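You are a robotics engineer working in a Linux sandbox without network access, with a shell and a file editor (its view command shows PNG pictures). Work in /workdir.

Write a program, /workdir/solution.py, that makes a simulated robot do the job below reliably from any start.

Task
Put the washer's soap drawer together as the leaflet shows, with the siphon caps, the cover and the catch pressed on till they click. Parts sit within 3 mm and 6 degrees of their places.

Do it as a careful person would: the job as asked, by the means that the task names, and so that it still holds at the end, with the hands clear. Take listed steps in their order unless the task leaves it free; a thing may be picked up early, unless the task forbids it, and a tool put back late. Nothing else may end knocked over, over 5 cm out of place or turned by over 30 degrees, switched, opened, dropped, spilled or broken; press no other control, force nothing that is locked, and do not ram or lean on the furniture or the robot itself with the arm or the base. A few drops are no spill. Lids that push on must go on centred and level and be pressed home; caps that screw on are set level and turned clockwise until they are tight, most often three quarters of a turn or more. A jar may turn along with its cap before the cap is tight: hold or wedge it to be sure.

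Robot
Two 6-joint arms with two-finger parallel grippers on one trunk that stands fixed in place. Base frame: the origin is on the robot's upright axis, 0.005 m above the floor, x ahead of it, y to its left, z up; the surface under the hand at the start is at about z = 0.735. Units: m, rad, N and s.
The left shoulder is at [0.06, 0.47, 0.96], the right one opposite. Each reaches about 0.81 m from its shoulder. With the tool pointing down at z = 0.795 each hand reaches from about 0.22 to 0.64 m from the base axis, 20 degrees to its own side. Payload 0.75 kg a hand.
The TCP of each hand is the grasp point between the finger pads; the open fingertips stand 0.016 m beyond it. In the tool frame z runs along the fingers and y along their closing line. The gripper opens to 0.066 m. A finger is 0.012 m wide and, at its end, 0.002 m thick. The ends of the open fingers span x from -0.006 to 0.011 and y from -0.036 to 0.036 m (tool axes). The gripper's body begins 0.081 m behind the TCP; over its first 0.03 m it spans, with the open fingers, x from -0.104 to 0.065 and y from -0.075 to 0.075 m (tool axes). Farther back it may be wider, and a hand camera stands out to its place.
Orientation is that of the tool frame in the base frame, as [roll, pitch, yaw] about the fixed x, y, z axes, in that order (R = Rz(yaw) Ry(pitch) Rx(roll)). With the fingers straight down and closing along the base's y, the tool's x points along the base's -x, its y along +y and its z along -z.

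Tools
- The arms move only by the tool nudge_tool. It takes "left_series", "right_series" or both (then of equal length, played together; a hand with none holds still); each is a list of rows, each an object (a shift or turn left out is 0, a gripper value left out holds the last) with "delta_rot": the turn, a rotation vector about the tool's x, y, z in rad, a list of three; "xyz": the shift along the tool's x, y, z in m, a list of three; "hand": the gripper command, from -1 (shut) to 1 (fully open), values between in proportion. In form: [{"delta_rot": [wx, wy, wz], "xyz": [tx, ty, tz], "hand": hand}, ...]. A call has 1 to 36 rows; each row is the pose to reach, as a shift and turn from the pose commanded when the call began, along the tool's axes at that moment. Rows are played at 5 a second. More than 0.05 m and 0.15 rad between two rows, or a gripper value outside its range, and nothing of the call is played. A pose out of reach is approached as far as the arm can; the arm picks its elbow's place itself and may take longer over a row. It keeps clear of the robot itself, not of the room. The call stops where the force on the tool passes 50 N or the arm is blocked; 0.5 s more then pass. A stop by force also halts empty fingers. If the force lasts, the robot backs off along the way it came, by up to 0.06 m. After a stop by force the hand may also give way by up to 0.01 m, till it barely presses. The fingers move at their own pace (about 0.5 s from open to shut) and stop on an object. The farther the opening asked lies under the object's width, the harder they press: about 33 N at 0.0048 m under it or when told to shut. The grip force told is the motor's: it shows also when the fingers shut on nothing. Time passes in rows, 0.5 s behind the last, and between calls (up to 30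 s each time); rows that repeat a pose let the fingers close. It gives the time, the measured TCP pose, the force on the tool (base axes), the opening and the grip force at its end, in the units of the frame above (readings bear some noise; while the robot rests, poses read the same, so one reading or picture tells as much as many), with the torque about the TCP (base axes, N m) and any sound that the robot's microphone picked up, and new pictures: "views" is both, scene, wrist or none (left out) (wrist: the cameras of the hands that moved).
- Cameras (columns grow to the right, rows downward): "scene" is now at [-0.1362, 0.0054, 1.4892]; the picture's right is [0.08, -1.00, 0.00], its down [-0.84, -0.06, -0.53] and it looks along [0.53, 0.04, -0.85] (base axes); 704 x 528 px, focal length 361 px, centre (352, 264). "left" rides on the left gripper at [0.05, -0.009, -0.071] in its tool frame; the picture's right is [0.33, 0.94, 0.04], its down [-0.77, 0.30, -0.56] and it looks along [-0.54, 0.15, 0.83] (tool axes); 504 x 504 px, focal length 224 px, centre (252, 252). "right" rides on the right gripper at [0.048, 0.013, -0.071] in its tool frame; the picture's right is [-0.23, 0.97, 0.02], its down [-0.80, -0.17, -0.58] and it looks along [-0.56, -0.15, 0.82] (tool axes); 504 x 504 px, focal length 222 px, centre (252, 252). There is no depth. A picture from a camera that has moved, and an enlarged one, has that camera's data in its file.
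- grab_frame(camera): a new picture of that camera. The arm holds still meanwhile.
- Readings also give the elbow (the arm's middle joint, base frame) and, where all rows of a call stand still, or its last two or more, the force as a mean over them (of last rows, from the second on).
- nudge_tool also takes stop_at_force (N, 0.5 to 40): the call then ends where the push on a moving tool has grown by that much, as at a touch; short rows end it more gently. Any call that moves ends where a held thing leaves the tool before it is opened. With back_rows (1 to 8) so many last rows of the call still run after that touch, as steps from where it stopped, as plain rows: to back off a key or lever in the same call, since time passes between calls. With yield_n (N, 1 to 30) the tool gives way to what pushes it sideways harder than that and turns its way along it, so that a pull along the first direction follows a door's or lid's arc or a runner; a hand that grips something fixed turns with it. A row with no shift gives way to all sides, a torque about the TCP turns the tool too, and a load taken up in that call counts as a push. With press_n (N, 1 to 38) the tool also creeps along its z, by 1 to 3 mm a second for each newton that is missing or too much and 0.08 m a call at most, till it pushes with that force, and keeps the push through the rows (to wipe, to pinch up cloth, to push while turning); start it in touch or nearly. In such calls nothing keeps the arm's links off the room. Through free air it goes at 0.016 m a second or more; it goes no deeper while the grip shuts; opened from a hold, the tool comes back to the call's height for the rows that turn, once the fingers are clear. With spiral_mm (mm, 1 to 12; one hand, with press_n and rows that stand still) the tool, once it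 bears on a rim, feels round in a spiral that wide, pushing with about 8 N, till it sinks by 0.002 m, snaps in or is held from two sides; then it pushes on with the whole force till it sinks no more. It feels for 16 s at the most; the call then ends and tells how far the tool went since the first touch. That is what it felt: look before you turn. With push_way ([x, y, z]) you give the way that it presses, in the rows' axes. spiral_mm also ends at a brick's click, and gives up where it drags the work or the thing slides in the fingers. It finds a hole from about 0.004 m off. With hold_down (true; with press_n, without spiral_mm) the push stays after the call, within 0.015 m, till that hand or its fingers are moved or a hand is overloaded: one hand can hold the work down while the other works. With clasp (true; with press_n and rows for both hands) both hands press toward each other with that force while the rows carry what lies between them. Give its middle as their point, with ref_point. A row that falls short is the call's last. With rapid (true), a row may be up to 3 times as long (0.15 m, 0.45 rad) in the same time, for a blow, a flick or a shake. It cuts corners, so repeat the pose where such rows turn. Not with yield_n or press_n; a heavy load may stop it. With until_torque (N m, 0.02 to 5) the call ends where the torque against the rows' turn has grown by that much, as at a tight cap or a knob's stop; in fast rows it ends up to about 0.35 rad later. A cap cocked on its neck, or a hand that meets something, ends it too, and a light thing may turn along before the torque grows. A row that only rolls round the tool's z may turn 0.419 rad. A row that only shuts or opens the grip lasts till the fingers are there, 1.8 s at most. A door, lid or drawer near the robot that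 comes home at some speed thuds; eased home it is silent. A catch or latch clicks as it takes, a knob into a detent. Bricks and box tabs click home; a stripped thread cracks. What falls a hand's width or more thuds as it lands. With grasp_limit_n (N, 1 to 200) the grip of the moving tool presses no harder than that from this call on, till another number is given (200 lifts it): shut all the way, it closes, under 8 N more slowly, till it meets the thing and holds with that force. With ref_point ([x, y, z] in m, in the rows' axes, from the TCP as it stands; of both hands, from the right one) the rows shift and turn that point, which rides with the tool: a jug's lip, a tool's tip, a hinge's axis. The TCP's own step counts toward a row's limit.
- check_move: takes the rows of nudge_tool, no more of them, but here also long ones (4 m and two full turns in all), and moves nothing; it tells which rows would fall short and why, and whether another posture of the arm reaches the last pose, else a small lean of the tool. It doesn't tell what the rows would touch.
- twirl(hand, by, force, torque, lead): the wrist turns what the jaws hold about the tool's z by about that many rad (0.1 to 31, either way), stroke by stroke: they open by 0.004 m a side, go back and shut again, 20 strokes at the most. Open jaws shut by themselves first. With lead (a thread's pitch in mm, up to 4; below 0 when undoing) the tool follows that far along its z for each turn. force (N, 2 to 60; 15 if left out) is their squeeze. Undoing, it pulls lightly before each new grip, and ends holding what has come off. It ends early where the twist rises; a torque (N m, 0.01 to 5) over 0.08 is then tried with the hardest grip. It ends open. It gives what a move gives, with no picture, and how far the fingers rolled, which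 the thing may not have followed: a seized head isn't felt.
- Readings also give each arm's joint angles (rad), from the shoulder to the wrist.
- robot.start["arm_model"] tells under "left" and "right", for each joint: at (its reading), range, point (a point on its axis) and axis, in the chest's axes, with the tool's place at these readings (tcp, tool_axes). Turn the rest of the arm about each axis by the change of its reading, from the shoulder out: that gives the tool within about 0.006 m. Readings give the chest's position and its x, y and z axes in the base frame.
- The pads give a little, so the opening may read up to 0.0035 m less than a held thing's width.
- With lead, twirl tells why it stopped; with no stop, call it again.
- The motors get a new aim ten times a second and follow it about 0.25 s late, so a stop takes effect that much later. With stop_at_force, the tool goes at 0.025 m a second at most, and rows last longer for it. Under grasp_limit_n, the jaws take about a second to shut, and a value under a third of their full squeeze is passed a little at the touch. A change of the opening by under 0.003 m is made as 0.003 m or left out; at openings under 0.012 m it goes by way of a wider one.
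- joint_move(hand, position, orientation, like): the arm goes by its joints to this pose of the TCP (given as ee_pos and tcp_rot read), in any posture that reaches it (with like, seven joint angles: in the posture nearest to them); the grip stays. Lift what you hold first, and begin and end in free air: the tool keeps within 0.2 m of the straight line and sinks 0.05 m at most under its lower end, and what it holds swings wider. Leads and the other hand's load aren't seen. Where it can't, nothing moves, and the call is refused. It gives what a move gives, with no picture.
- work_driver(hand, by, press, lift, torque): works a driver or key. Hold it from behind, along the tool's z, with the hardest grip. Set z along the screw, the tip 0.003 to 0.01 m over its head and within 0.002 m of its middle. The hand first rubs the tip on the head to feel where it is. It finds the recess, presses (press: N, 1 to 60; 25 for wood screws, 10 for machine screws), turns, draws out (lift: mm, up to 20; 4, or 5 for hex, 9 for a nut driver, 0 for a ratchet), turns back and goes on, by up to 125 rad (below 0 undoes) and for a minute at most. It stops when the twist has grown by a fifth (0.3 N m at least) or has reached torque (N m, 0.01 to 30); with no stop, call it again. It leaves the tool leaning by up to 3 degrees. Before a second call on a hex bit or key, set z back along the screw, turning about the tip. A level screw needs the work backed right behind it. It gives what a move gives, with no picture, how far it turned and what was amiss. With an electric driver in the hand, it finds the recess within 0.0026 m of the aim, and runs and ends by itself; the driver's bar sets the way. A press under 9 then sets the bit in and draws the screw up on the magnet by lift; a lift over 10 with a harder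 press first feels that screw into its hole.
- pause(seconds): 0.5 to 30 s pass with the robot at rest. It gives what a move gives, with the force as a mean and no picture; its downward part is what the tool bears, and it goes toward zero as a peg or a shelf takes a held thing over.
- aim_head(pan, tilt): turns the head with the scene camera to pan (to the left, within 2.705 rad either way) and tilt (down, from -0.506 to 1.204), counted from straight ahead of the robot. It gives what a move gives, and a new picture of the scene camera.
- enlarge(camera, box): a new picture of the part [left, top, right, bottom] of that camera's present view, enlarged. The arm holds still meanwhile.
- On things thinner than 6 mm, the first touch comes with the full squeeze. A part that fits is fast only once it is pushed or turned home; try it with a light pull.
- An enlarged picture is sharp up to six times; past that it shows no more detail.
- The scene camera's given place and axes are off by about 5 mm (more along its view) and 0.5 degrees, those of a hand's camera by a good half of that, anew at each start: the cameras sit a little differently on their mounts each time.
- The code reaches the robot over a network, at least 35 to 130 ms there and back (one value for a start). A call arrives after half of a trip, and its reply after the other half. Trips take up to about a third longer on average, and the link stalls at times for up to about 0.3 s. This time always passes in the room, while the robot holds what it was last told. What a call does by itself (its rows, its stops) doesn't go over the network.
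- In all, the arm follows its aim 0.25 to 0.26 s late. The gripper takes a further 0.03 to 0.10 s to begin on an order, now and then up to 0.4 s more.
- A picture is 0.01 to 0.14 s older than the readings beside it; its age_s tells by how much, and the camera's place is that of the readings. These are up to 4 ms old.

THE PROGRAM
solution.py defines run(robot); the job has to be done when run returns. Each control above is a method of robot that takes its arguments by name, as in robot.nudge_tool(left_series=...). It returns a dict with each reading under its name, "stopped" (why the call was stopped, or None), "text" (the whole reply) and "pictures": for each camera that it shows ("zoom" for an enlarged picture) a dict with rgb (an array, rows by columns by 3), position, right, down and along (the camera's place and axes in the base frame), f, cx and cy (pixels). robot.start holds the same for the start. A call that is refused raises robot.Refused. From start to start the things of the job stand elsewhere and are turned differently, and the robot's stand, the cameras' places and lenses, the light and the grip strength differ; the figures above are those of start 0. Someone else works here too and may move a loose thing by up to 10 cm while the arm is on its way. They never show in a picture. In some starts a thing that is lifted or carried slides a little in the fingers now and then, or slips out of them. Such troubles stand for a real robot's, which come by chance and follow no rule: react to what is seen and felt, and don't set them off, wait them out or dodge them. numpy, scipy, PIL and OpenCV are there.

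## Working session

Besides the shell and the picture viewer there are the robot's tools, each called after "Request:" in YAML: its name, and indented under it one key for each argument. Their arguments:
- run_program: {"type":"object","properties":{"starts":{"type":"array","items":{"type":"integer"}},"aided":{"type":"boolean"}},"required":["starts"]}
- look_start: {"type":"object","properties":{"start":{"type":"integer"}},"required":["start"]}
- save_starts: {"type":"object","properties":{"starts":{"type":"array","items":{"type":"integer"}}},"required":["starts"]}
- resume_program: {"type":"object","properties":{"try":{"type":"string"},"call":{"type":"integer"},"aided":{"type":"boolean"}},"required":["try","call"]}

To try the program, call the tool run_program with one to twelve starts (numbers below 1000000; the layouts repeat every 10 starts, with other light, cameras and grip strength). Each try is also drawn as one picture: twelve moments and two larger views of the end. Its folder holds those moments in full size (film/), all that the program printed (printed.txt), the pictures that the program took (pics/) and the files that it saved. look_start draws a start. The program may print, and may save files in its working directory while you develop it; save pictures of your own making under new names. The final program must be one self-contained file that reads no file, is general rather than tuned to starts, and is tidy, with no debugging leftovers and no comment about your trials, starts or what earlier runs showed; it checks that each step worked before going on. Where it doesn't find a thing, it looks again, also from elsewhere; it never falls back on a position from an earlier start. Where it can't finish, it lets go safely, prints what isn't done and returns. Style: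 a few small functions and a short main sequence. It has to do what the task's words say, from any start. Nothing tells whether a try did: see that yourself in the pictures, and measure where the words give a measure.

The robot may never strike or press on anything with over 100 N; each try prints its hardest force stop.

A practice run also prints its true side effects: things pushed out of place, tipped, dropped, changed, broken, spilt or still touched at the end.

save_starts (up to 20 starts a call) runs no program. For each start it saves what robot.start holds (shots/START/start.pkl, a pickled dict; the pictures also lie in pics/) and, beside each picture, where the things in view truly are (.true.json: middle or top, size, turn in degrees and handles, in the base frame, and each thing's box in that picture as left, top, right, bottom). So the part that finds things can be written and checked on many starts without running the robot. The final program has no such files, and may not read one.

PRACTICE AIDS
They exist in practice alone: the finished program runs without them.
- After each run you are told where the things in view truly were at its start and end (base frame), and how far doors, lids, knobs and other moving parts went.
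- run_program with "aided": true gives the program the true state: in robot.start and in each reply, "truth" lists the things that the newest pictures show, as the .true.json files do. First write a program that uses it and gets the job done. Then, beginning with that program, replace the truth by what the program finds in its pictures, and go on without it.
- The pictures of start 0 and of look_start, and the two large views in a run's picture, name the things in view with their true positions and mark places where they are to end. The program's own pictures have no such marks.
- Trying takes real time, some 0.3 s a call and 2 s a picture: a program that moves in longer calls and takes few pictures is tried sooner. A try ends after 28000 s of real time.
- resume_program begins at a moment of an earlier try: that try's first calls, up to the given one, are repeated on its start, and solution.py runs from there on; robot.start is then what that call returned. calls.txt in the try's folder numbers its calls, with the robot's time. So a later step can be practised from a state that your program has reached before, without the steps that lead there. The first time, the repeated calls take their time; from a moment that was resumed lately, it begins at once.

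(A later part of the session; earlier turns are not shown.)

```bash
cd /workdir && cat src/d_arm.py src/e_cell.py src/f_see.py
```

```text
# ---------------------------------------------------------------- the arms

UPPER_ARM, FOREARM, PALM = 0.30593, 0.29992, 0.19971
TIP = shifted([0.003, 0, 0.0155])                       # the middle between the fingertips, from the TCP
JOINT_LOW, JOINT_HIGH = np.array([[-2.0, -0.9, 0.22, -2.2, 0.25, -3.0], [2.0, 1.41, 2.5, 2.2, 2.15, 3.0]])
LIMIT_COSTS, LIMIT_SPANS = np.array([[2, 2, 4, 2, 2, 2], [0.15, 0.15, 0.3, 0.15, 0.15, 0.15]])
STIFFNESS = np.array([43, 265, 227, 78, 37, 10.4])      # N m / rad
STICTION = np.array([0.17, 0.76, 0.3, 0.14, 0.15, 0.14]) * DEG  # how far each joint trails its command
SAG = np.array([0, 0.45, -0.1, 0, 0, 0]) * DEG
WIDEST, EMPTY = 0.066, 0.001                            # openings: the widest, and that of fingers shut on nothing


def finger_hulls(opening, sections):
    return [hull([(x, side * (opening / 2 + y), z) for z, xs, ys in sections for x in xs for y in ys], 0.01)
            for side in (1, -1)]


FINGER = [(0, (-5, 5), (0, 1.6)), (-50, (-23.5, 14.6), (5.2, 24.2))]
KNUCKLE = [FINGER[1], (-60, (-27, 25), (6.3, 27)), (-97, (-27, 25), (7, 27))]


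@functools.lru_cache(maxsize=None)
def fingers_shape(opening):
    return Shape(finger_hulls(opening, FINGER) + finger_hulls(opening, KNUCKLE), 3)


@functools.lru_cache(maxsize=None)
def hand_shape(opening):
    """The fingers at an opening in mm and, with a margin, the rail, camera, bracket and wrist."""
    bracket = hull((x, y, z) for x, z in ((-30, -125), (-72, -116), (-107, -120), (-120, -150), (-30, -180))
                   for y in (-23, 23))
    bulk = [box((-27, 32), (-75, 75), (-122, -96)), box((30, 64), (-28, 28), (-116, -86)), bracket,
            box((-36, 36), (-36, 36), (-255, -120))]
    return Shape(finger_hulls(opening, FINGER + KNUCKLE) + [hull(corners, 6) for corners, _ in bulk], 3)


@functools.lru_cache(maxsize=None)
def bite_shape(opening):
    """The room between the fingertips."""
    return Shape([box((-2, 2), (-opening / 2 - 0.1, opening / 2 + 0.1), (-12, -2))], 1.5)


class Arm:
    """One arm. Poses are those of the fingertips, corrected for the offsets of the joints' readings."""

    def __init__(self, robot, name, side):
        self.robot, self.name, self.side = robot, name, side
        self.shoulder = np.array([0.06, 0.47 * side, 0.96])
        self.home = np.array([0.1 * side, 0, 1.6, 0, 1.5, 0])
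        self.offsets, self.lead, self.grip = np.zeros(6), np.zeros(6), 1.0
        self.snapped = False                            # whether a snap was heard since this was last cleared
        self.load = self.hold = None                    # the part in the hand, and its pose there
        self.read(robot.start)
        self.mount = inv(self.T) @ camera_pose(robot.start['pictures'][name])
        self.relax()

    def frames(self, q):
        links = [shifted(self.shoulder) @ turned(Z, q[0]), turned(Y, q[1]), shifted(Z * UPPER_ARM) @ turned(Y, q[2]),
                 shifted(Z * FOREARM) @ turned(Z, q[3]), turned(Y, q[4]), turned(Z, q[5]), shifted(Z * PALM) @ TIP]
        return list(itertools.accumulate(links, np.matmul))

    def forward(self, q):
        return self.frames(q)[-1]

    def joints(self, T):
        T = T @ inv(TIP)
        wrist = T[..., :3, 3] - T[..., :3, 2] * PALM - self.shoulder
        reach, waist = norm(wrist, axis=-1), np.arctan2(wrist[..., 1], wrist[..., 0])
        bend = np.arccos(np.clip((reach ** 2 - UPPER_ARM ** 2 - FOREARM ** 2) / (2 * UPPER_ARM * FOREARM), -1, 0.99))
        lift = np.arccos(wrist[..., 2] / reach) - np.arctan2(FOREARM * np.sin(bend), UPPER_ARM + FOREARM * np.cos(bend))
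        M = turned(Y, -lift - bend) @ turned(Z, -waist) @ T
        return np.stack([waist, lift, bend, np.arctan2(M[..., 1, 2], M[..., 0, 2]),
                         np.arccos(np.clip(M[..., 2, 2], -1, 1)), np.arctan2(M[..., 2, 1], -M[..., 2, 0])], axis=-1)

    def strain(self, T):
        """A cost that grows toward the joints' limits; inf beyond them."""
        q = self.joints(T)
        margin = np.minimum(np.minimum(q, q - self.offsets) - JOINT_LOW, JOINT_HIGH - q + self.offsets)
        return np.where(margin > 0, LIMIT_COSTS * np.exp(-abs(margin) / LIMIT_SPANS), np.inf).sum(axis=-1)

    def call(self, control, **arguments):
        try:
            reply = getattr(self.robot, control)(**arguments)
        except self.robot.Refused as refusal:
            raise Setback(f'the robot refused: {refusal}') from refusal
        self.snapped |= bool(re.search('heard:.*(snap|click)', reply['text']))
        return reply

    def read(self, reply):
        turn = Rotation.from_euler('xyz', reply[self.name + '_tcp_rot']).as_rotvec()
        self.reading = self.joints(pose(reply[self.name + '_ee_pos'], turn) @ TIP)
        self.opening, self.force = reply[self.name + '_gripper_width'], np.array(reply[self.name + '_ft_force'])

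    @property
    def q(self):
        return self.reading + self.offsets

    @property
    def T(self):
        return self.forward(self.q)

    @property
    def target(self):
        return self.forward(self.goal + self.offsets)

    def relax(self):
        """In free air: counts the next move from where the arm has really got to."""
        self.goal, self.aim = self.reading, self.reading + self.lead - SAG

    def play(self, aims):
        """Sends joint commands as rows of the tool."""
        steps = [self.aim]
        for aim in aims:
            change = inv(self.forward(steps[-1])) @ self.forward(aim)
            count = 1 + int(max(norm(change[:3, 3]) / 0.04, norm(turn_of(change)) / 0.13))
            steps += list(np.linspace(steps[-1], aim, count + 1)[1:])
        steps.append(steps[-1])
        for first in range(1, len(steps), 36):
            batch = steps[first:first + 36]
            moves = [TIP @ inv(self.forward(self.aim)) @ self.forward(aim) @ inv(TIP) for aim in batch]
            rows = [{'xyz': T[:3, 3].tolist(), 'delta_rot': turn_of(T).tolist(), 'hand': self.grip} for T in moves]
            reply = self.call('nudge_tool', **{self.name + '_series': rows}, views='none')
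            self.read(reply)
            self.aim = batch[-1]
            if reply['stopped']:
                self.relax()
                raise Setback(f"the {self.name} arm stopped: {reply['stopped']}")

    def follow(self, path, free=True):
        """Moves through the poses, each joint's command leading by what its friction holds it back."""
        aims = []
        for goal in np.clip(self.joints(np.array(path)) - self.offsets, JOINT_LOW - 0.04, JOINT_HIGH + 0.04):
            self.lead = np.clip(self.lead + 12 * (goal - self.goal), -STICTION, STICTION)
            self.goal = goal
            aims.append(goal + self.lead - SAG)
        self.play(aims)
        if free:
            self.relax()

    def go(self, *stops, step=0.01, free=True):
        stops = [self.target, *stops]
        self.follow([T for a, b in zip(stops, stops[1:]) for T in line(a, b, step)], free)

    def shift(self, by, free=True):
        self.go(shifted(by) @ self.target, step=0.01 if norm(by) < 0.01 else 0.005, free=free)

    def lean(self, force):
        """The change of the joint commands under which the resting fingertips exert a force."""
        *frames, tip = self.frames(self.q)
        levers = [np.cross(T[:3, :3] @ axis, tip[:3, 3] - T[:3, 3]) for T, axis in zip(frames, (Z, Y, Y, Z, Y, Z))]
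        return np.array(levers) @ force / STIFFNESS

    def unload(self):
        """Stops pushing on what the hand touches."""
        self.play([self.reading + self.lead - SAG])
        self.relax()

    def set_opening(self, opening):
        self.grip = float(np.clip(2 * opening / WIDEST - 1, -1, 1))
        self.play([self.aim] * 3)

    def lens(self, raw=None):
        """A picture as seen from where the camera is now."""
        raw = raw or self.robot.start['pictures'][self.name]
        return Picture(raw, self.T @ self.mount, [(fingers_shape(round(self.opening / MM)), inv(self.mount))])

    def picture(self):
        return self.lens(self.call('grab_frame', camera=self.name)['pictures'][self.name])

    def close_up(self, points, margin):
        """An enlarged picture of the points, with a margin (m) around them."""
        lens = self.lens()
        rim = lens.project(points[:, None] + margin * np.vstack([lens.T[:3, :2].T, -lens.T[:3, :2].T]))
        low, high = np.clip([rim.min(axis=(0, 1)), rim.max(axis=(0, 1))], 0, lens.size)
        half = int(np.clip(max(high - low) / 2, lens.size.min() / 12, lens.size.min() / 2))
        x, y = np.clip((low + high) / 2, half, lens.size - half).astype(int).tolist()
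        reply = self.call('enlarge', camera=self.name, box=[x - half, y - half, x + half, y + half])
        return self.lens(reply['pictures']['zoom'])

    def bodies(self, T):
        """The hand and its load at a pose."""
        load = [(self.load.shape, T @ self.hold)] if self.load else []
        return [(hand_shape(round(self.opening / MM)), T), *load]


# ---------------------------------------------------------------- the work place, and moving about in it

STAND = Shape([box((-200, 185), (-700, 700), (650, 835)), *(rod(60, s * 470, 110, (800, 1000), 0, 8) for s in BOTH)], 30)
FOREARM_SHAPE = Shape([box((-30, 30), (-35, 35), (0, 330))], 20)


class Cell:
    """What is known of the arms, the table and the things on it."""

    def __init__(self, robot):
        self.arms = [Arm(robot, 'right', -1), Arm(robot, 'left', 1)]
        self.table, self.leaflet = 0.735, leaflet_part()
        self.size_parts(1.0)

    def size_parts(self, scale):
        self.shell, self.board, self.loose = shell_part(scale), board_part(scale), loose_parts(scale)
        self.things = sorted([self.leaflet, self.shell, self.board, *self.loose], key=lambda part: -part.shape.reach)

    def other(self, arm):
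        return self.arms[arm is self.arms[0]]

    def ground(self, part, place):
        """The height on which a part rests at a place."""
        for base, floor in ((self.board, 0.01), (self.shell, 0.003)):
            if base in self.standing(part) and base.covers(place):
                return self.table + floor
        return self.table

    def settle(self, part, T):
        """Takes a measured pose as the part's, set down on what it seems to rest on."""
        T, level = part.levelled(T)
        gap = part.shape.foot(T) - (self.ground(part, apply(T, part.shape.middle)) if level else self.table)
        part.T = shifted(-Z * gap * (gap < 0.008)) @ T

    def standing(self, *but):
        """The things that rest by themselves and whose places are known."""
        loads = [arm.load for arm in self.arms]
        return [part for part in self.things if part.T is not None and part not in (*but, *loads, *self.shell.fitted)]

    def bodies(self, *but):
        bodies = [body for part in self.standing(*but) for body in (part.body, *part.fittings(part.T))]
        return [(shape, T) for shape, T in bodies if shape not in [part.shape for part in but]]

    def obstacles(self, arm, *but):
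        other = self.other(arm)
        return self.bodies(*but) + other.bodies(other.T) + [(FOREARM_SHAPE, other.frames(other.q)[2]), (STAND, np.eye(4))]


def lowest(bodies):
    return min(shape.foot(T) for shape, T in bodies)


def crossing_at(arm, end, level, tuck):
    """A way through the joints' space that stays above a level, with the arm drawn in by a share on the way."""
    def raised(T):
        q = arm.joints(shifted(Z * max(0, level - lowest(arm.bodies(T)))) @ T)
        return np.clip(q - arm.offsets, JOINT_LOW, JOINT_HIGH) + arm.offsets

    a, b = raised(arm.T), raised(end)
    count = 3 + int(20 * tuck + max(abs(b - a) / [0.05, 0.05, 0.06, 0.09, 0.09, 0.09]))
    t = np.sin(np.linspace(0, np.pi / 2, count))[:, None] ** 2
    way = a + t * (b - a)
    way += tuck * np.sin(np.pi * t) * (arm.home - way) * [0, 1, 1, 1, 1, 0]
    return np.array([arm.forward(raised(arm.forward(q))) for q in way])


def travel(cell, arm, end, height=0.11):
    """Goes straight up, across at the first clear height from the given one on, and straight down to a pose."""
    others = cell.obstacles(arm)
    for room, tuck, more in itertools.product((0.02, 0.006), (0, 0.35, 0.7), (0, 0.03, 0.06, 0.1, 0.16)):
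        way = crossing_at(arm, end, cell.table + height + more, tuck)
        if all(clearance(arm.bodies(T), others, room) >= room for T in way):
            arm.follow([*line(arm.T, way[0], 0.015), way[0], *way, way[-1], *line(way[-1], end, 0.015)])
            return
    raise Setback(f'the {arm.name} arm has no clear way')


def park(cell, arm):
    if abs(arm.q - arm.home)[:3].max() > 0.15:
        travel(cell, arm, arm.forward(np.r_[arm.home[:5], np.clip(arm.q[5], -2.5, 2.5)]), 0.14)


def view(cell, arm, points, distance, toward=Z, skip=(), height=0.11):
    """Takes the camera to where it sees the points well, from about a distance and a direction."""
    middle = (points.min(axis=0) + points.max(axis=0)) / 2
    cameras = chains([shifted(middle)], spins(18), turned(Y, np.arange(110, 180, 11) * DEG), spins(18),
                     shifted(-Z * distance * np.array([[1], [1.3], [1.7], [2.3]])), [turned(X, -20 * DEG)])
    tools, sights = cameras @ inv(arm.mount), cameras[:, :3, 3] - middle
    costs = (arm.strain(tools) + 2 * np.arccos(np.clip(unit(sights) @ unit(toward), -1, 1))
             + 2 * norm(sights, axis=1) / distance + 0.1 * abs(arm.joints(tools) - arm.q).sum(axis=1))
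    costs[hand_shape(66).foot(tools) < cell.table + height] = np.inf
    others, screens = cell.obstacles(arm), cell.obstacles(arm, *skip)
    lens = arm.lens()
    lens.riders = [(fingers_shape(66), inv(arm.mount))]

    def drawbacks(index):
        lens.T = cameras[index]
        if clearance([(hand_shape(66), tools[index])], others, 0.04) < 0.04:
            return np.inf
        return 4 * (1 - lens.shows(points, screens).mean())

    best, _ = cheapest(costs, drawbacks, 1500)
    if best is None:
        raise Setback(f'the {arm.name} camera has no free view')
    travel(cell, arm, tools[best], height)
    if arm.grip < 1:
        arm.set_opening(WIDEST)


def landmarks(part, T=None):
    return apply(part.T if T is None else T, part.shape.skin[::len(part.shape.skin) // 40])


# ---------------------------------------------------------------- finding things

SEARCH_ROUNDS = ([(0.52, 0.05), (0.52, 0.36)], [(0.68, 0.15), (0.33, 0.2)],
                 [(0.55, 0.55), (0.3, 0.45), (0.75, 0.4), (0.35, 0.0)])
SURE = 0.62                                             # the credit from which a finding needs no second look


def evidence(cell, part, pic):
    """Per pixel: 1 where the part's colour shows, 0 where it does not, and in between where something else stands."""
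    shown = pic.coloured(part.colour).astype(np.float32)
    alike = (part.colour, 'white' if part.colour == 'grey' else None)
    placed = [(thing, base.T @ T) for base in cell.standing(part)
              for thing, T in [(base, np.eye(4)), *((fitted, fitted.seat) for fitted in base.fitted)]]
    for thing, T in placed:
        covered = cv2.dilate(pic.silhouette([(thing.shape, T)]), np.ones((5, 5))) > 0
        shown[covered] = 0.2 if thing is cell.leaflet or thing.colour in alike else np.maximum(shown[covered], 0.2)
    shown[cv2.dilate(pic.silhouette(pic.fingers), np.ones((9, 9))) > 0] = 0.2
    return shown


def blobs(cell, part, pic, count):
    """Places on the table where a patch of the part's colour and size shows, the likeliest first."""
    shown = cv2.resize(evidence(cell, part, pic), pic.size // 2, interpolation=cv2.INTER_AREA)
    pixels = np.stack(np.meshgrid(*map(np.arange, pic.size // 2)), axis=-1) * 2 + 0.5
    places = pic.on_level(pixels, cell.table + apply(part.rests[0], part.shape.middle)[2])
    size = part.shape.reach * pic.f / 2 / (pic.eye[2] - cell.table)
    peaks = cv2.GaussianBlur(shown, (0, 0), size * 0.35) - cv2.GaussianBlur(shown, (0, 0), size)
    peaks[(abs(places[..., 0] - 0.53) > 0.34) | (abs(places[..., 1]) > 0.7)] = 0
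    for _ in range(count):
        if peaks.max() > 0.06:
            place = places.reshape(-1, 3)[peaks.argmax()]
            peaks[norm(places - place, axis=2) < part.shape.reach] = 0
            yield place


def guesses(cell, part, pic, place, anyhow=False):
    """The poses near a place whose outlines best enclose the part's colour: resting level, or lying anyhow."""
    def rated(T, rise):
        middle = apply(T, part.shape.middle)
        aloft = pic.on_level(pic.project(place), ground + rise + middle[2] - part.shape.foot(T))
        inside = pic.silhouette([(part.shape, shifted(aloft - middle) @ T)], shrink)
        halo = cv2.dilate(inside, np.ones((7, 7))) - inside
        pattern = np.float32(inside / max(inside.sum(), 1) - halo / max(halo.sum(), 1))
        _, score, _, at = cv2.minMaxLoc(cv2.matchTemplate(shown, pattern, cv2.TM_CCORR))
        found = pic.on_level(pic.project(aloft) + (np.array(at) - slide) * shrink, aloft[2])
        return score, shifted(found - middle) @ T, rise

    def improved(guess):
        for spread in np.geomspace(0.3, 0.05, 40):
            other = rated(pose((0, 0, 0), DICE.normal(0, spread, 3)) @ guess[1], abs(DICE.normal(guess[2], spread * room)))
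            guess = max(guess, other, key=lambda guess: guess[0])
        return guess

    size = part.shape.reach * pic.f / norm(place - pic.eye)
    shrink, ground = max(1, int(size / 22)), cell.ground(part, place)
    slide = int(0.6 * size / shrink)
    shown = cv2.resize(evidence(cell, part, pic), pic.size // shrink, interpolation=cv2.INTER_AREA)
    shown = np.pad(shown, slide, constant_values=0.2)
    if anyhow:
        room = 0.07 if cell.shell.covers(place, 0.04) else 0.015
        ranked = [rated(pose((0, 0, 0), turn), DICE.uniform(0, room)) for turn in Rotation.random(600, DICE).as_rotvec()]
    else:
        ranked = [rated(T, 0) for rest in part.rests
                  for T in spins(24)[:24 // (len(part.twins) if abs(rest[2, 2]) > 0.99 else 1)] @ rest]
    ranked.sort(key=lambda guess: -guess[0])
    return [T for score, T, _ in (map(improved, ranked[:16]) if anyhow else ranked[:5]) if score > 0.2]


def credit(cell, part, fit, pic):
    """The fit's score, cut down where little of the part is in view or its inside has another colour."""
    T, screens = fit.T, cell.bodies(part) + part.fittings(fit.T)
    rows, columns = np.nonzero(pic.silhouette([(part.shape, T)])[::4, ::4])
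    far = pic.eye + (np.c_[(np.c_[columns, rows] * 4 - pic.centre) / pic.f, np.ones(len(rows))]) @ pic.T[:3, :3].T
    depth = np.minimum(part.shape.crossing(apply(inv(T), pic.eye), apply(inv(T), far)), 1)
    seen = (depth < 1) & pic.shows(pic.eye + depth[:, None] * (far - pic.eye), screens)
    filled = pic.coloured(part.colour)[rows * 4, columns * 4][seen].sum() / (seen.sum() + 10)
    in_view = pic.shows(landmarks(part, T), screens).mean()
    return fit.score * min(1, filled / 0.55) * np.interp(in_view, (0, 0.45, 0.9), (0, 0.8, 1))


def identify(cell, arm, part, place, doubt, thorough=False):
    """Looks closely at a place: how credible it is that the part is there, and its pose."""
    pic = arm.close_up(place[None], part.shape.reach * 1.25 + 0.015)
    found, screens = [(0, None)], cell.bodies(part)
    for anyhow in (False, True)[:1 + thorough]:
        starts = guesses(cell, part, pic, place, anyhow) if found[-1][0] < SURE else []
        starts += [about(apply(T, part.shape.middle), Z * np.pi) @ T for T in starts[:3]]
        fits = [Fit(part, T, [pic], (8, 12, 12, 12) if anyhow else doubt, part.shape.reach * 0.15, screens) for T in starts]
        fit = max(fits, key=lambda fit: credit(cell, part, fit, pic), default=None)
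        if fit and fit.score > 0.15:
            fit = best_fit(part, [fit.T], [pic], (8, 8, 5, 5) if anyhow else (4, 3, 2, 3), 0.004, screens, 8, 0.75)
            found.append((credit(cell, part, fit, pic) - 0.05 * anyhow, fit.T))
            note('identify', part, pic, fit, found[-1][0], 'anyhow' * anyhow)
    return max(found, key=lambda finding: finding[0])


def examine(cell, arm, part, place, doubt):
    """Follows up a weak sign of a part from nearer by."""
    reach = part.shape.reach
    view(cell, arm, place + reach * spins(8)[:, :3, 0], 0.13 + reach, Z + DICE.normal(0, 0.25, 3) * [1, 1, 0])
    if cell.shell.covers(place, 0.04):
        relocate(cell, arm, cell.shell, (5, 4, 1.5, 3))
    place = min(blobs(cell, part, arm.picture(), 4), key=lambda blob: norm(blob - place), default=place)
    belief, T = identify(cell, arm, part, place, doubt, part in cell.loose and part.last_seen is not None)
    if belief > 0.48:
        cell.settle(part, T)


def find_leaflet(cell):
    """Finds the leaflet by its bright rim against the table, so that its drawings are not taken for parts."""
    places = itertools.product(np.arange(0.58, 0.95, 0.008), np.arange(-0.4, 0.4, 0.015), [cell.table])
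    poses = chains(shifted(list(places)), turned(Z, np.arange(-20, 21, 2) * DEG))
    rim = [[(3, y, 8), (-8, y, 0)] for y in range(-210, 211, 30)]
    rim += [[(0.365 * z, s * 210, z), (0.365 * z - 8, s * 235, z)] for z in (10, 30, 50, 70) for s in BOTH]
    scores = np.zeros(len(poses))
    for arm in cell.arms:
        park(cell, cell.other(arm))
        view(cell, arm, np.array([(0.75, y, cell.table) for y in np.linspace(-0.4, 0.4, 17)]), 0.5, Z - X, height=0.15)
        pic = arm.picture()
        white = np.where(pic.silhouette(pic.fingers), np.nan, pic.coloured('white'))
        white = np.pad(white, 1, constant_values=np.nan)
        for pair in np.array(rim) * MM:
            pixels = pic.project(pair @ poses[:, :3, :3].swapaxes(1, 2) + poses[:, None, :3, 3])
            columns, rows = np.clip(pixels + 1.5, 0, pic.size + 1).astype(int).T
            scores += np.nan_to_num(np.subtract(*white[rows, columns]))
    cell.leaflet.T = poses[scores.argmax()] if scores.max() > 14 else None
    note('leaflet', cell.leaflet, pic, Fit(cell.leaflet, poses[scores.argmax()], [pic], (.001,) * 4, .001), scores.max())


def scan(cell, arm, parts, doubt, spot, width):
    """Looks for the missing parts around a spot; returns the weak signs of those that it did not find for sure."""
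    missing, signs = [part for part in parts if part.T is None], []
    if not missing:
        return []
    park(cell, cell.other(arm))
    patch = np.array([*spot, cell.table]) + [(a, b, 0) for a in (-0.1, 0.1) for b in (-width, 0, width)]
    view(cell, arm, patch, 0.16 + 1.1 * width, DICE.normal([-0.4, 0.2 * arm.side, 1], 0.12), height=0.15)
    whole = arm.picture()
    for part in missing:
        for place in blobs(cell, part, whole, 3):
            belief, T = identify(cell, arm, part, place, doubt)
            if belief >= SURE:
                cell.settle(part, T)
                break
            if belief > 0.2 and arm.side * T[1, 3] > -0.15:
                signs.append((belief, arm, part, apply(T, part.shape.middle)))
    return signs


def search(cell, parts, doubt=(15, 4, 3, 15)):
    """Looks for those parts whose places are not known: where they were last seen, then all over the table."""
    traces = [part.last_seen[:2] for part in parts if part.T is None and part.last_seen is not None]
    rounds = [[(arm, spot, 0.1)] for spot in traces
              for arm in sorted(cell.arms, key=lambda arm: -arm.side * spot[1]) if arm.side * spot[1] > -0.2]
    rounds += [[(arm, (x, y * arm.side), 0.18) for arm in cell.arms for x, y in spots] for spots in SEARCH_ROUNDS]
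    for looks in rounds:
        signs = [sign for arm, spot, width in looks for sign in scan(cell, arm, parts, doubt, spot, width)]
        for _, arm, part, place in sorted(signs, key=lambda sign: -sign[0]):
            if part.T is None:
                examine(cell, arm, part, place, doubt)


# ---------------------------------------------------------------- calibration

def calibrate_camera(arm):
    """Corrects the camera's place on the hand by where the fingertips show."""
    shape = Shape(finger_hulls(arm.opening / MM, FINGER), 1)
    pic = arm.close_up(apply(arm.T, [[0, s * arm.opening / 2, 0] for s in BOTH]), 0.018)
    pic.riders = ()
    fit = best_fit(Part('fingers', 'black', shape, 1), [arm.T @ shifted(Z * z) for z in (0, 0.004, -0.004)], [pic],
                   (4, 4, 0.02, 0.02), 0.01)
    note('fingers', None, pic, fit, (inv(arm.T) @ fit.T)[:3, 3] / MM)
    if fit.score > 0.4:
        arm.mount = inv(fit.T) @ pic.T
    return fit.score > 0.4


def shell_sightings(cell, arm):
    """The joints' readings, and the shell's pose from the camera, in several postures."""
    sightings, shell, mounted = [], cell.shell, False
    park(cell, cell.other(arm))
    for distance, x, y in ((0.3, -0.3, 0.3), (0.22, 0, 0), (0.24, 0.2, 0.9), (0.36, -0.4, 1.1), (0.24, -0.9, -0.2),
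                           (0.33, -1, 0.2), (0.2, -0.5, 0.5)):
        view(cell, arm, landmarks(shell), distance, np.array([x, y * arm.side, 1]), [shell], 0.13)
        mounted = mounted or calibrate_camera(arm)
        pic = arm.close_up(landmarks(shell), 0.035)
        starts = guesses(cell, shell, pic, shell.middle)[:1]
        starts = [shifted(apply(T, shell.shape.middle) - shell.middle) @ shell.T for T in starts] + [shell.T]
        fit = best_fit(shell, starts, [pic], (25, 20, 4, 4), 0.02, tries=25, enough=0.75)
        fit = best_fit(shell, [fit.T], [pic], (3, 4, 1.5, 1.5), 0.004, tries=5)
        note('sighting', None, pic, fit)
        if fit.score > 0.68:
            shell.T = fit.T
            sightings.append((arm, arm.reading, inv(pic.T) @ fit.T))
    return sightings


def calibrate(cell):
    """Finds the joints' offsets, the parts' scale and the table's height from many views of the level shell."""
    def shell_pose(values):
        return pose(values[13:16], Z * values[16])

    def misfits(values):
        rows = [values[:12] / (np.tile([0.7, 2, 2, 2.5, 2.5, 3], 2) * DEG)]
        for arm, reading, seen in sightings:
            offsets = values[:12].reshape(2, 6)[cell.arms.index(arm)]
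            camera = arm.forward(reading + offsets) @ arm.mount
            error = inv(camera) @ shell_pose(values) @ inv(shifted(seen[:3, 3] * (values[12] - 1)) @ seen)
            rows += [error[:3, 3] / MM, turn_of(error) / (0.25 * DEG)]
        return np.concatenate(rows)

    cell.size_parts(1.0)
    search(cell, [cell.shell], (20, 20, 5, 15))
    if cell.shell.T is None:
        raise Setback('the shell is not to be seen')
    groups = [shell_sightings(cell, arm) for arm in cell.arms]
    if min(map(len, groups)) < 4:
        raise Setback('the shell did not show well enough')
    sightings, T = sum(groups, []), cell.shell.T
    solved = least_squares(misfits, np.r_[np.zeros(12), 1, T[:3, 3], np.arctan2(T[1, 0], T[0, 0])], loss='soft_l1')
    note('calibrated', None, None, None, solved.x[:12] / DEG, solved.x[12:], np.abs(solved.fun[12:]).reshape(-1, 6).max(axis=1))
    if np.sort(abs(solved.fun))[-6] > 4:
        raise Setback('the views of the shell do not agree')
    for arm, offsets in zip(cell.arms, solved.x[:12].reshape(2, 6)):
        arm.offsets = offsets
    cell.size_parts(solved.x[12])
    cell.shell.T, cell.table = shell_pose(solved.x), solved.x[15]
```

```bash
cd /workdir && cat src/g_plan.py src/h_handle.py
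```

```text
# ---------------------------------------------------------------- planning grasps

REGRASP_COST = 4
# a part is taken in a grasp (in its frame) that squeezing may turn into a square one, and goes to a place
Move = collections.namedtuple('Move', 'part arm kind grasp square opening place final')


def posture_costs(cell, tools, opening, rise=0.05):
    """Per tool pose and arm: the cost of holding the hand there and of raising it, the things around aside."""
    room = hand_shape(round(opening / MM)).foot(tools) - cell.table
    common = np.where(room > 1.2 * MM, np.exp(-abs(room) / 0.004), np.inf) + 3 * (1 + tools[..., 2, 2])
    above = shifted(Z * rise) @ tools
    return np.stack([common + np.maximum(arm.strain(tools), arm.strain(above)) for arm in cell.arms], axis=-1)


def crowding(bodies, others, least, ample):
    """A cost that is 0 with ample room around the bodies, and inf with less than the least."""
    gap = clearance(bodies, [*others, (STAND, np.eye(4))], ample)
    return 4 * ((ample - gap) / (ample - least)) ** 2 if gap >= least else np.inf


def hand_crowding(tool, opening, others):
    hand, bite = hand_shape(round(opening / MM)), bite_shape(round(opening / MM))
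    return crowding([(hand, tool), (hand, tool @ shifted(-Z * 0.03)), (bite, tool)], others, 1.5 * MM, 0.01)


def resting_places(cell, part, tilts=UPRIGHT):
    """Poses in which the part could be laid down on free bits of the table."""
    def drawbacks(spot):
        probe = np.array([[*spot, cell.table + 0.006]])
        return -min(shape.gap(apply(inv(T), probe), part.shape.reach + 0.07) for shape, T in others)

    others = [*cell.bodies(part), (STAND, np.eye(4))]
    steps = sorted(itertools.product(np.arange(-2, 3) * 0.03, repeat=2), key=norm)
    spots = [min(np.add(steps, (x, s * y)), key=drawbacks)
             for x, y in ((0.33, 0.06), (0.34, 0.2), (0.38, 0.36), (0.48, 0.15), (0.53, 0.34)) for s in BOTH]
    lays = chains(tilts, part.lays)
    return chains(shifted([[*spot, cell.table] for spot in spots]), spins(12), shifted(np.outer(-part.shape.foot(lays), Z)) @ lays)


def seat_poses(cell, part):
    """The poses in which the part is let go over its seat."""
    return cell.shell.T @ shifted(Z * (part.entry - part.travel)) @ part.seat @ part.twins


def laying_place(cell, arm):
    """A pose in which the hand can lay down its load as it holds it now; tilted, if it cannot be level."""
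    part = arm.load
    for tilt in np.array([0, 10, 25, 45, 65]) * DEG:
        tilts = spins(8) @ turned(X, tilt) @ inv(spins(8)) if tilt else UPRIGHT
        places = chains(resting_places(cell, part, tilts), part.twins[::1 + (tilt > 0) * len(part.twins) // 8])
        tools = places @ inv(arm.hold)
        costs = posture_costs(cell, shifted(Z * 3 * MM) @ tools, arm.opening)[:, cell.arms.index(arm)]
        costs += 0.5 * abs(arm.joints(tools) - arm.q).sum(axis=1)
        if cell.shell.T is None:                        # keep clear of wherever it may have got to
            costs[norm(places[:, :3, 3] - cell.shell.last_seen, axis=1) < 0.25 + part.shape.reach] = np.inf
        best, _ = cheapest(costs, lambda index: crowding(arm.bodies(tools[index]), cell.bodies(), 0.008, 0.04))
        if best is not None:
            return places[best]
    raise Setback(f'there is no room to lay down the {part.name}')


def seating_twin(cell, arm):
    """Which way round the hand can best seat its load as it holds it now."""
    tools = seat_poses(cell, arm.load) @ inv(arm.hold)
    costs = posture_costs(cell, tools, arm.opening, arm.load.travel + 0.025)[:, cell.arms.index(arm)]
    hand = hand_shape(round(arm.opening / MM) + 11)
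    best, _ = cheapest(costs, lambda index: crowding([(hand, tools[index])], cell.bodies(), -MM, 0.01))
    if best is None:
        raise Setback(f'the {arm.load.name} cannot be seated as it sits in the hand')
    return best


def cheapest_way(costs, first, last):
    """The cost and the (place, grasp, arm) steps of the best way from a start, over stops, to a goal."""
    onward, held = [np.r_[np.full(last, np.inf), np.zeros(len(costs) - last)]], []
    for _ in range(4):
        held.append((costs + onward[-1][:, None, None]).min(axis=0))
        onward.append(onward[0].copy())
        onward[-1][first:last] = REGRASP_COST + (costs[first:last] + held[-1]).min(axis=(1, 2))
    totals = (costs[:first] + held[-1]).min(axis=(1, 2))
    way, p = [], totals.argmin()
    while held and p < last:
        g, a = np.unravel_index((costs[p] + held.pop()).argmin(), costs.shape[1:])
        to = (costs[:, g, a] + onward[len(held)]).argmin()
        way, p = way + [(p, g, a), (to, g, a)], to
    return totals.min(), way


def plan(cell, part):
    """The first move of the part's cheapest way to its seat, by way of the table if need be; None if there is none."""
    starts, stops = part.T @ part.twins, resting_places(cell, part)
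    places, first, last = np.concatenate([starts, stops, seat_poses(cell, part)]), len(starts), len(starts) + len(stops)
    openings, checked = part.widths + 0.009, set()
    rises = np.where(np.arange(len(places)) < last, 0.05, part.travel + 0.04)[:, None]
    costs = np.stack([posture_costs(cell, places @ grasp, opening, rises) + cost
                      for grasp, opening, cost in zip(part.grasps, openings, part.grasp_costs)], axis=1)
    costs[last:] += part.seat_costs[:, None]
    while True:
        total, way = cheapest_way(costs, first, last)
        if not np.isfinite(total):
            return None
        fresh = {step[:2] for step in way} - checked
        if not fresh:
            (p, g, a), (to, _, _) = way[:2]
            grasp = part.twins[p] @ part.grasps[g]
            note('plan', part, None, None, cell.arms[a].name, total, len(checked), [(int(g), int(a), round(float(costs[p, g, a]), 1), int(np.arccos(-(places[p] @ part.grasps[g])[2, 2].clip(-1, 1)) / DEG), places[p, :2, 3].round(2).tolist()) for p, g, a in way])
            return Move(part, cell.arms[a], g, grasp, grasp, openings[g], places[to] @ inv(part.twins[p]), to >= last)
        for p, g in fresh:
            costs[p, g] += hand_crowding(places[p] @ part.grasps[g], openings[g], cell.bodies(part))
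            if first <= p < last and p not in checked:
                costs[p] += crowding([(part.shape, places[p])], cell.bodies(part), 0.012, 0.025)
            checked |= {p, (p, g)}


def encloses(part, grasp, width, opening):
    """Whether the open hand is clear of the part and both pads would close on its full width."""
    def meets(side, back):
        pad, flank = apply(grasp, [(0, side * opening / 2, -back), (0, side * 0.42 * width, -back)])
        return part.shape.crossing(pad, flank[None])[0] < 1

    return (all(meets(side, 2.5 * MM) or meets(side, 5 * MM) for side in BOTH)
            and clearance([(hand_shape(round(opening / MM)), grasp)], [(part.shape, np.eye(4))], MM) >= MM)


def thin_spots(part, count=400):
    """Grasps at random spots of the part, wherever it has two parallel faces close enough together."""
    grasps = []
    for solid, across in zip(DICE.choice(part.shape.solids, count), itertools.cycle((X, Y, Z))):
        point = DICE.dirichlet(np.full(len(solid.corners), 4 / len(solid.corners))) @ solid.corners
        patch = point + 1.5 * MM * np.cross(across, np.vstack([np.eye(3), -np.eye(3)]))
        a, b = (0.1 * (1 - np.minimum(part.shape.crossing(point + 0.1 * s * across, patch), 2)) for s in BOTH)
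        if np.ptp(a + b) < 0.7 * MM and 0 < a[0] + b[0] < 0.05:
            cost = 5 + 50 * norm(point - part.shape.middle)
            grasps += pinches(point + across * (a[0] - b[0]) / 2, across, a[0] + b[0], ALL_ROUND, 0.003, cost)
    return grasps


def fetching_move(cell, part, grasps, widths, grasp_costs, count=100000):
    """Takes a part that is hard to get at askew of one of the grasps, to lay it down within easier reach."""
    def drawbacks(index):
        i = index // 2
        cost = hand_crowding(tools[i], openings[i], others)
        return cost if cost < np.inf and encloses(part, inv(part.T) @ tools[i], widths[kinds[i]], openings[i]) else np.inf

    kinds, others = DICE.integers(len(grasps), size=count), cell.bodies(part)
    skew, lean, twist = DICE.uniform(-1, 1, (3, count)) * np.array([[45], [8], [46]]) * DEG * DICE.integers(2, size=(3, count))
    slides = DICE.uniform(-0.009, 0.009, (count, 3)) * [1, 0, 1] * DICE.uniform(0.3, 1, (count, 1))
    squares = DICE.choice(part.twins, count) @ grasps[kinds] @ turned(Y, lean) @ shifted(slides)
    tools = part.T @ squares @ turned(X, skew)
    tools[:, :3, :3] = (turned(Z, twist) @ tools)[:, :3, :3]
    askew = np.arccos(np.minimum(dots(tools[:, :, 1], (part.T @ squares)[:, :, 1]), 1))
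    tight = DICE.integers(2, size=count)
    openings = np.minimum(widths[kinds] / np.cos(askew) + (0.009 + 0.014 * askew) * (1 - 0.35 * tight), WIDEST)
    stuck = (hand_shape(0).foot(chains(part.lays, part.twins[::1 + len(part.twins) // 5])[:, None] @ squares) < 0).all(axis=0)
    costs = posture_costs(cell, tools, 0) + (14 * askew + 400 * norm(slides, axis=1) + 5 * stuck + 3 * tight + grasp_costs[kinds])[:, None]
    costs[tools[:, 2, 3] - abs(tools[:, 2, 1]) * openings / 2 - abs(tools[:, 2, 0]) * 0.005 < cell.table + 1.5 * MM] = np.inf
    best, total = cheapest(costs.ravel(), drawbacks, 5000)
    if best is None:
        return None
    i, a = divmod(best, 2)
    note('fetch', part, None, None, cell.arms[a].name, total, kinds[i], skew[i] / DEG, twist[i] / DEG, slides[i] / MM, squares[i][:3, 3] / MM, widths[kinds[i]] / MM)
    return Move(part, cell.arms[a], kinds[i] % len(part.grasps), inv(part.T) @ tools[i], squares[i], openings[i], None, False)


def seating_move(cell, part):
    """The next move toward the part's seat: in a proper grasp if possible, else in any that gets hold of it."""
    cell.settle(part, part.T)
    move = (plan(cell, part) or fetching_move(cell, part, part.grasps, part.widths, part.grasp_costs)
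            or fetching_move(cell, part, *list(map(np.array, zip(*thin_spots(part))))[:3]))
    if move is None:
        raise part.lost('lies where no hand gets at it')
    return move


def station_costs(cell, stations):
    """For poses of the shell: how awkward it is to seat the parts that are still loose."""
    total = np.zeros(len(stations))
    for part in cell.loose:
        if part in cell.standing():
            grasps = chains([part.seat], part.twins[::1 + len(part.twins) // 8], part.grasps[part.seat_costs == 0])
            tools = shifted(Z * (part.entry + 0.02)) @ stations[:, None] @ grasps
            costs = [arm.strain(tools) + 3 * (1 + tools[..., 2, 2]) + 2 * (arm.side * part.middle[1] < 0)
                     for arm in cell.arms]
            total += np.min(costs, axis=(0, 2))
    return total


def sliding_way(start, end):
    """Level poses on a straight way along the table, with most of the turn toward its end."""
    shift, turn = (start - end)[:3, 3] * [1, 1, 0], turn_of(inv(end) @ start)[2]
    t = np.linspace(0, 1, 4 + int(max(norm(shift) / 0.006, abs(turn) / 0.035)))
    return shifted(np.outer((1 - t) ** 2, shift)) @ end @ turned(Z, turn * (1 - t ** 2))


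def station_move(cell):
    """The move that slides the shell to within easy reach; None if it stands well enough."""
    def drawbacks(i):
        drawer = [(shell.shape, stations[i]), (front.shape, stations[i] @ front.seat)]
        cost = crowding(drawer, others if i or not shell.fitted else cell.bodies(shell, *cell.loose), 0.002, 0.035)
        if i == 0 or np.isinf(cost):
            return cost
        way, move = sliding_way(shell.T, stations[i]), move_to(i)
        return (cost + crowding([(shell.shape, T) for T in way[3::3]], others, 0.004, 0.025)
                + 0.2 * move.arm.strain(way @ move.grasp).max() + hand_crowding(way[-1] @ move.grasp, opening, others))

    def move_to(i):
        g, a = np.unravel_index(hands[i].argmin(), hands[i].shape)
        return Move(shell, cell.arms[a], g, shell.grasps[g], shell.grasps[g], opening, stations[i], True)

    shell, front, others, opening = cell.shell, cell.loose[-1], cell.bodies(cell.shell), 0.012
    if any(part in cell.loose and shell.covers(part.middle) for part in cell.standing()):
        return None
    turns = np.arange(-5, 6) * 30 * DEG
    places = [(x, y, cell.table) for x in np.arange(0.3, 0.47, 0.025) for y in np.arange(-0.15, 0.16, 0.025)]
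    stations = np.vstack([[shell.T], chains(shifted(places), turned(Z, turns + turn_of(shell.T)[2]))])
    hands = np.stack([posture_costs(cell, stations @ grasp, opening) + cost
                      for grasp, cost in zip(shell.grasps, shell.grasp_costs)], axis=1)
    hands += hands[0] + [[hand_crowding(T, opening, others + shell.fittings(shell.T))] for T in shell.T @ shell.grasps]
    costs = station_costs(cell, stations) + 4 * norm(stations[:, :3, 3] - shell.T[:3, 3], axis=1)
    costs[1:] += (12 if shell.fitted else 2) + 0.6 * np.tile(abs(turns), len(places)) + 0.3 * hands[1:].min(axis=(1, 2))
    best, _ = cheapest(costs, drawbacks, 600)
    note('station', None, None, None, costs[0], _, *([stations[best, :2, 3], turn_of(stations[best])[2] / DEG, move_to(best).arm.name, hands[best].argmin() // 2] if best else []))
    return move_to(best) if best else None


# ---------------------------------------------------------------- taking and putting down

def measure(cell, part, poses, pics, doubt, sure=0.8):
    """The part's fit near one of the poses; it is sought farther off where it does not fit well there."""
    def rival(starts, spread, tries):
        far = best_fit(part, starts, pics, np.add(doubt, spread), 0.01, screens, tries, 0.64)
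        far = best_fit(part, [far.T], pics, (2, 2, 3, 3), 0.003, screens, 6, 0.75)
        return far if far.score > max(fit.score + 0.08, 0.45) and far.support > fit.support else fit

    screens = cell.bodies(part) + [body for arm in cell.arms for body in arm.bodies(arm.T)[1:] if arm.load is not part]
    shape, tilt = part.shape, min(10, 0.5 / part.shape.reach)
    fit = best_fit(part, poses, pics, doubt, max(doubt[:2]) * 1.5 * MM, screens, 8, sure)
    if fit.score < 0.55:
        fit = rival(poses, (6, 0, 0, 6) if part is cell.shell else (6, 6, tilt, tilt), 12)
    if fit.score < sure and (shape.slender or part is cell.shell):  # long edges also match when it has slid along them
        steps = np.linspace(-0.8, 0.8, 19) * shape.reach
        fit = rival(fit.T @ shifted(np.outer(steps, shape.lengthwise)), (6, 0, 0, 0), 1)
    note('measure', part, None, fit, 'moved', (apply(fit.T, part.shape.middle) - apply(poses[0], part.shape.middle)) / MM, turn_of(fit.T @ inv(poses[0])) / DEG)
    return fit


def relocate(cell, arm, part, doubt, pics=None, sure=0.8):
    """Measures a resting part anew from where the camera is; tells how far it is from where it was."""
    pics, before = pics or [arm.close_up(landmarks(part), 3 * doubt[0] * MM)], part.middle
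    fits = [measure(cell, part, [part.T @ T], pics, doubt, sure) for T in part.likenesses]
    fit = max(fits, key=lambda fit: fit.score + 0.04 * (fit is fits[0]))
    if fit.score < (0.56 if part is cell.shell else 0.42):
        raise part.lost('is not where it was')
    part.T = fit.T
    return norm(part.middle - before)


def regard_load(cell, arm, pic=None, other_holds=()):
    """Measures how the part sits in the hand."""
    part, T = arm.load, arm.T @ arm.hold
    pic = pic or arm.close_up(landmarks(part, T), 0.012)
    fit = measure(cell, part, [T, *(arm.T @ hold for hold in other_holds)], [pic], (2, 2, 3, 3))
    if fit.score < 0.22 or arm.opening < EMPTY:
        raise Setback(f'the {part.name} does not sit in the hand as it should')
    part.T, arm.hold = fit.T, inv(arm.T) @ fit.T


def grip(cell, move):
    """Closes the hand on a part, measuring it anew on the way in."""
    def tool(back):
        return part.levelled(part.T)[0] @ move.grasp @ shifted(-Z * back)

    def check(doubt):
        relocate(cell, arm, part, doubt)
        if norm((tool(0) - planned)[:3, 3]) > 0.02 or norm(turn_of(tool(0) @ inv(planned)) * [2, 2, 1]) > 10 * DEG:
            raise Setback(f'the {part.name} does not lie as planned')

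    part, arm = move.part, move.arm
    planned = tool(0)
    park(cell, cell.other(arm))
    arm.set_opening(move.opening + 0.014)
    travel(cell, arm, tool(0.06))
    check((6, 4, 3, 6))
    part.grasp_costs[move.kind] += 1.5                  # so that a grasp that fails is not tried for ever
    arm.go(tool(0.028))
    check((2, 2, 2, 2))
    arm.set_opening(move.opening)
    arm.go(tool(0.018))
    for back in (0.012, 0.006, 0):
        arm.shift((tool(back) - arm.T)[:3, 3])
        if norm((tool(back) - arm.T)[:3, 3]) > 0.0055:
            raise part.lost('does not let the fingers get around it')
    note('at grasp', part, None, None, (inv(tool(0)) @ arm.T)[:3, 3] / MM)
    arm.set_opening(0)
    note('closed', part, None, None, arm.opening / MM, move.opening / MM)
    if not max(EMPTY, move.opening - (0.014 if move.final else 0.028)) < arm.opening < move.opening - 0.003:
        raise part.lost('is not between the fingers')


def take(cell, move):
    grip(cell, move)
    arm = move.arm
    arm.load, arm.hold = move.part, inv(move.grasp)
    arm.shift(Z * 0.025)
    regard_load(cell, arm, other_holds=inv(line(move.grasp, move.square, 0.03)))


def release(arm):
    """Takes the load off the arm, opens a little and backs out along the fingers."""
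    arm.unload()
    arm.load = None
    arm.set_opening(arm.opening + 0.011)
    arm.shift(-0.035 * arm.T[:3, 2])


def slide(cell, move):
    """Drags the shell along the table with its weight eased, since a stretched arm cannot lift it."""
    grip(cell, move)
    shell, arm = move.part, move.arm
    hold = inv(arm.T) @ shell.T
    way = [*shifted(Z * 0.01) @ sliding_way(shell.T, move.place), shifted(-Z * 0.002) @ move.place]
    arm.follow(way @ inv(hold), free=False)
    shell.T = arm.T @ hold
    note('slid', None, None, None, (shell.T - move.place)[:3, 3] / MM, arm.force)
    release(arm)
    if norm((shell.T - move.place)[:2, 3]) > 0.02:
        raise shell.lost('has not slid along')
    relocate(cell, arm, shell, (6, 4, 3, 4))


def put_down(cell, arm, place=None):
    if place is None or np.isinf(posture_costs(cell, shifted(Z * 4 * MM) @ place @ inv(arm.hold), arm.opening)[cell.arms.index(arm)]):
        place = laying_place(cell, arm)
    travel(cell, arm, shifted(Z * 0.025) @ place @ inv(arm.hold), 0.025)
    with contextlib.suppress(Setback):
        regard_load(cell, arm)
    with contextlib.suppress(Setback):                  # a stop on the way down means that it has landed
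        arm.go(shifted(Z * 0.012) @ place @ inv(arm.hold), step=0.005)
        for level in (0.005, -0.003):
            if arm.force[2] < 15:
                arm.shift(place[:3, 3] + Z * level - (arm.T @ arm.hold)[:3, 3], free=level > 0)
    note('down', None, None, None, (arm.T @ arm.hold - place)[:3, 3] / MM)
    cell.settle(arm.load, arm.T @ arm.hold)
    release(arm)


def recover(cell):
    """After a setback: lays down what a hand still holds, and backs out of the work."""
    for arm in cell.arms:
        if arm.load:
            arm.shift(Z * 0.02)
            arm.load.T = arm.T @ arm.hold
        if arm.load and arm.opening < EMPTY:
            arm.load.forget()
            arm.load = None
        elif arm.load:
            put_down(cell, arm)
        elif arm.grip == -1 and arm.opening >= EMPTY:
            release(arm)
        elif arm.T[2, 3] < cell.table + 0.1:
            arm.shift(-0.03 * arm.T[:3, 2])
```

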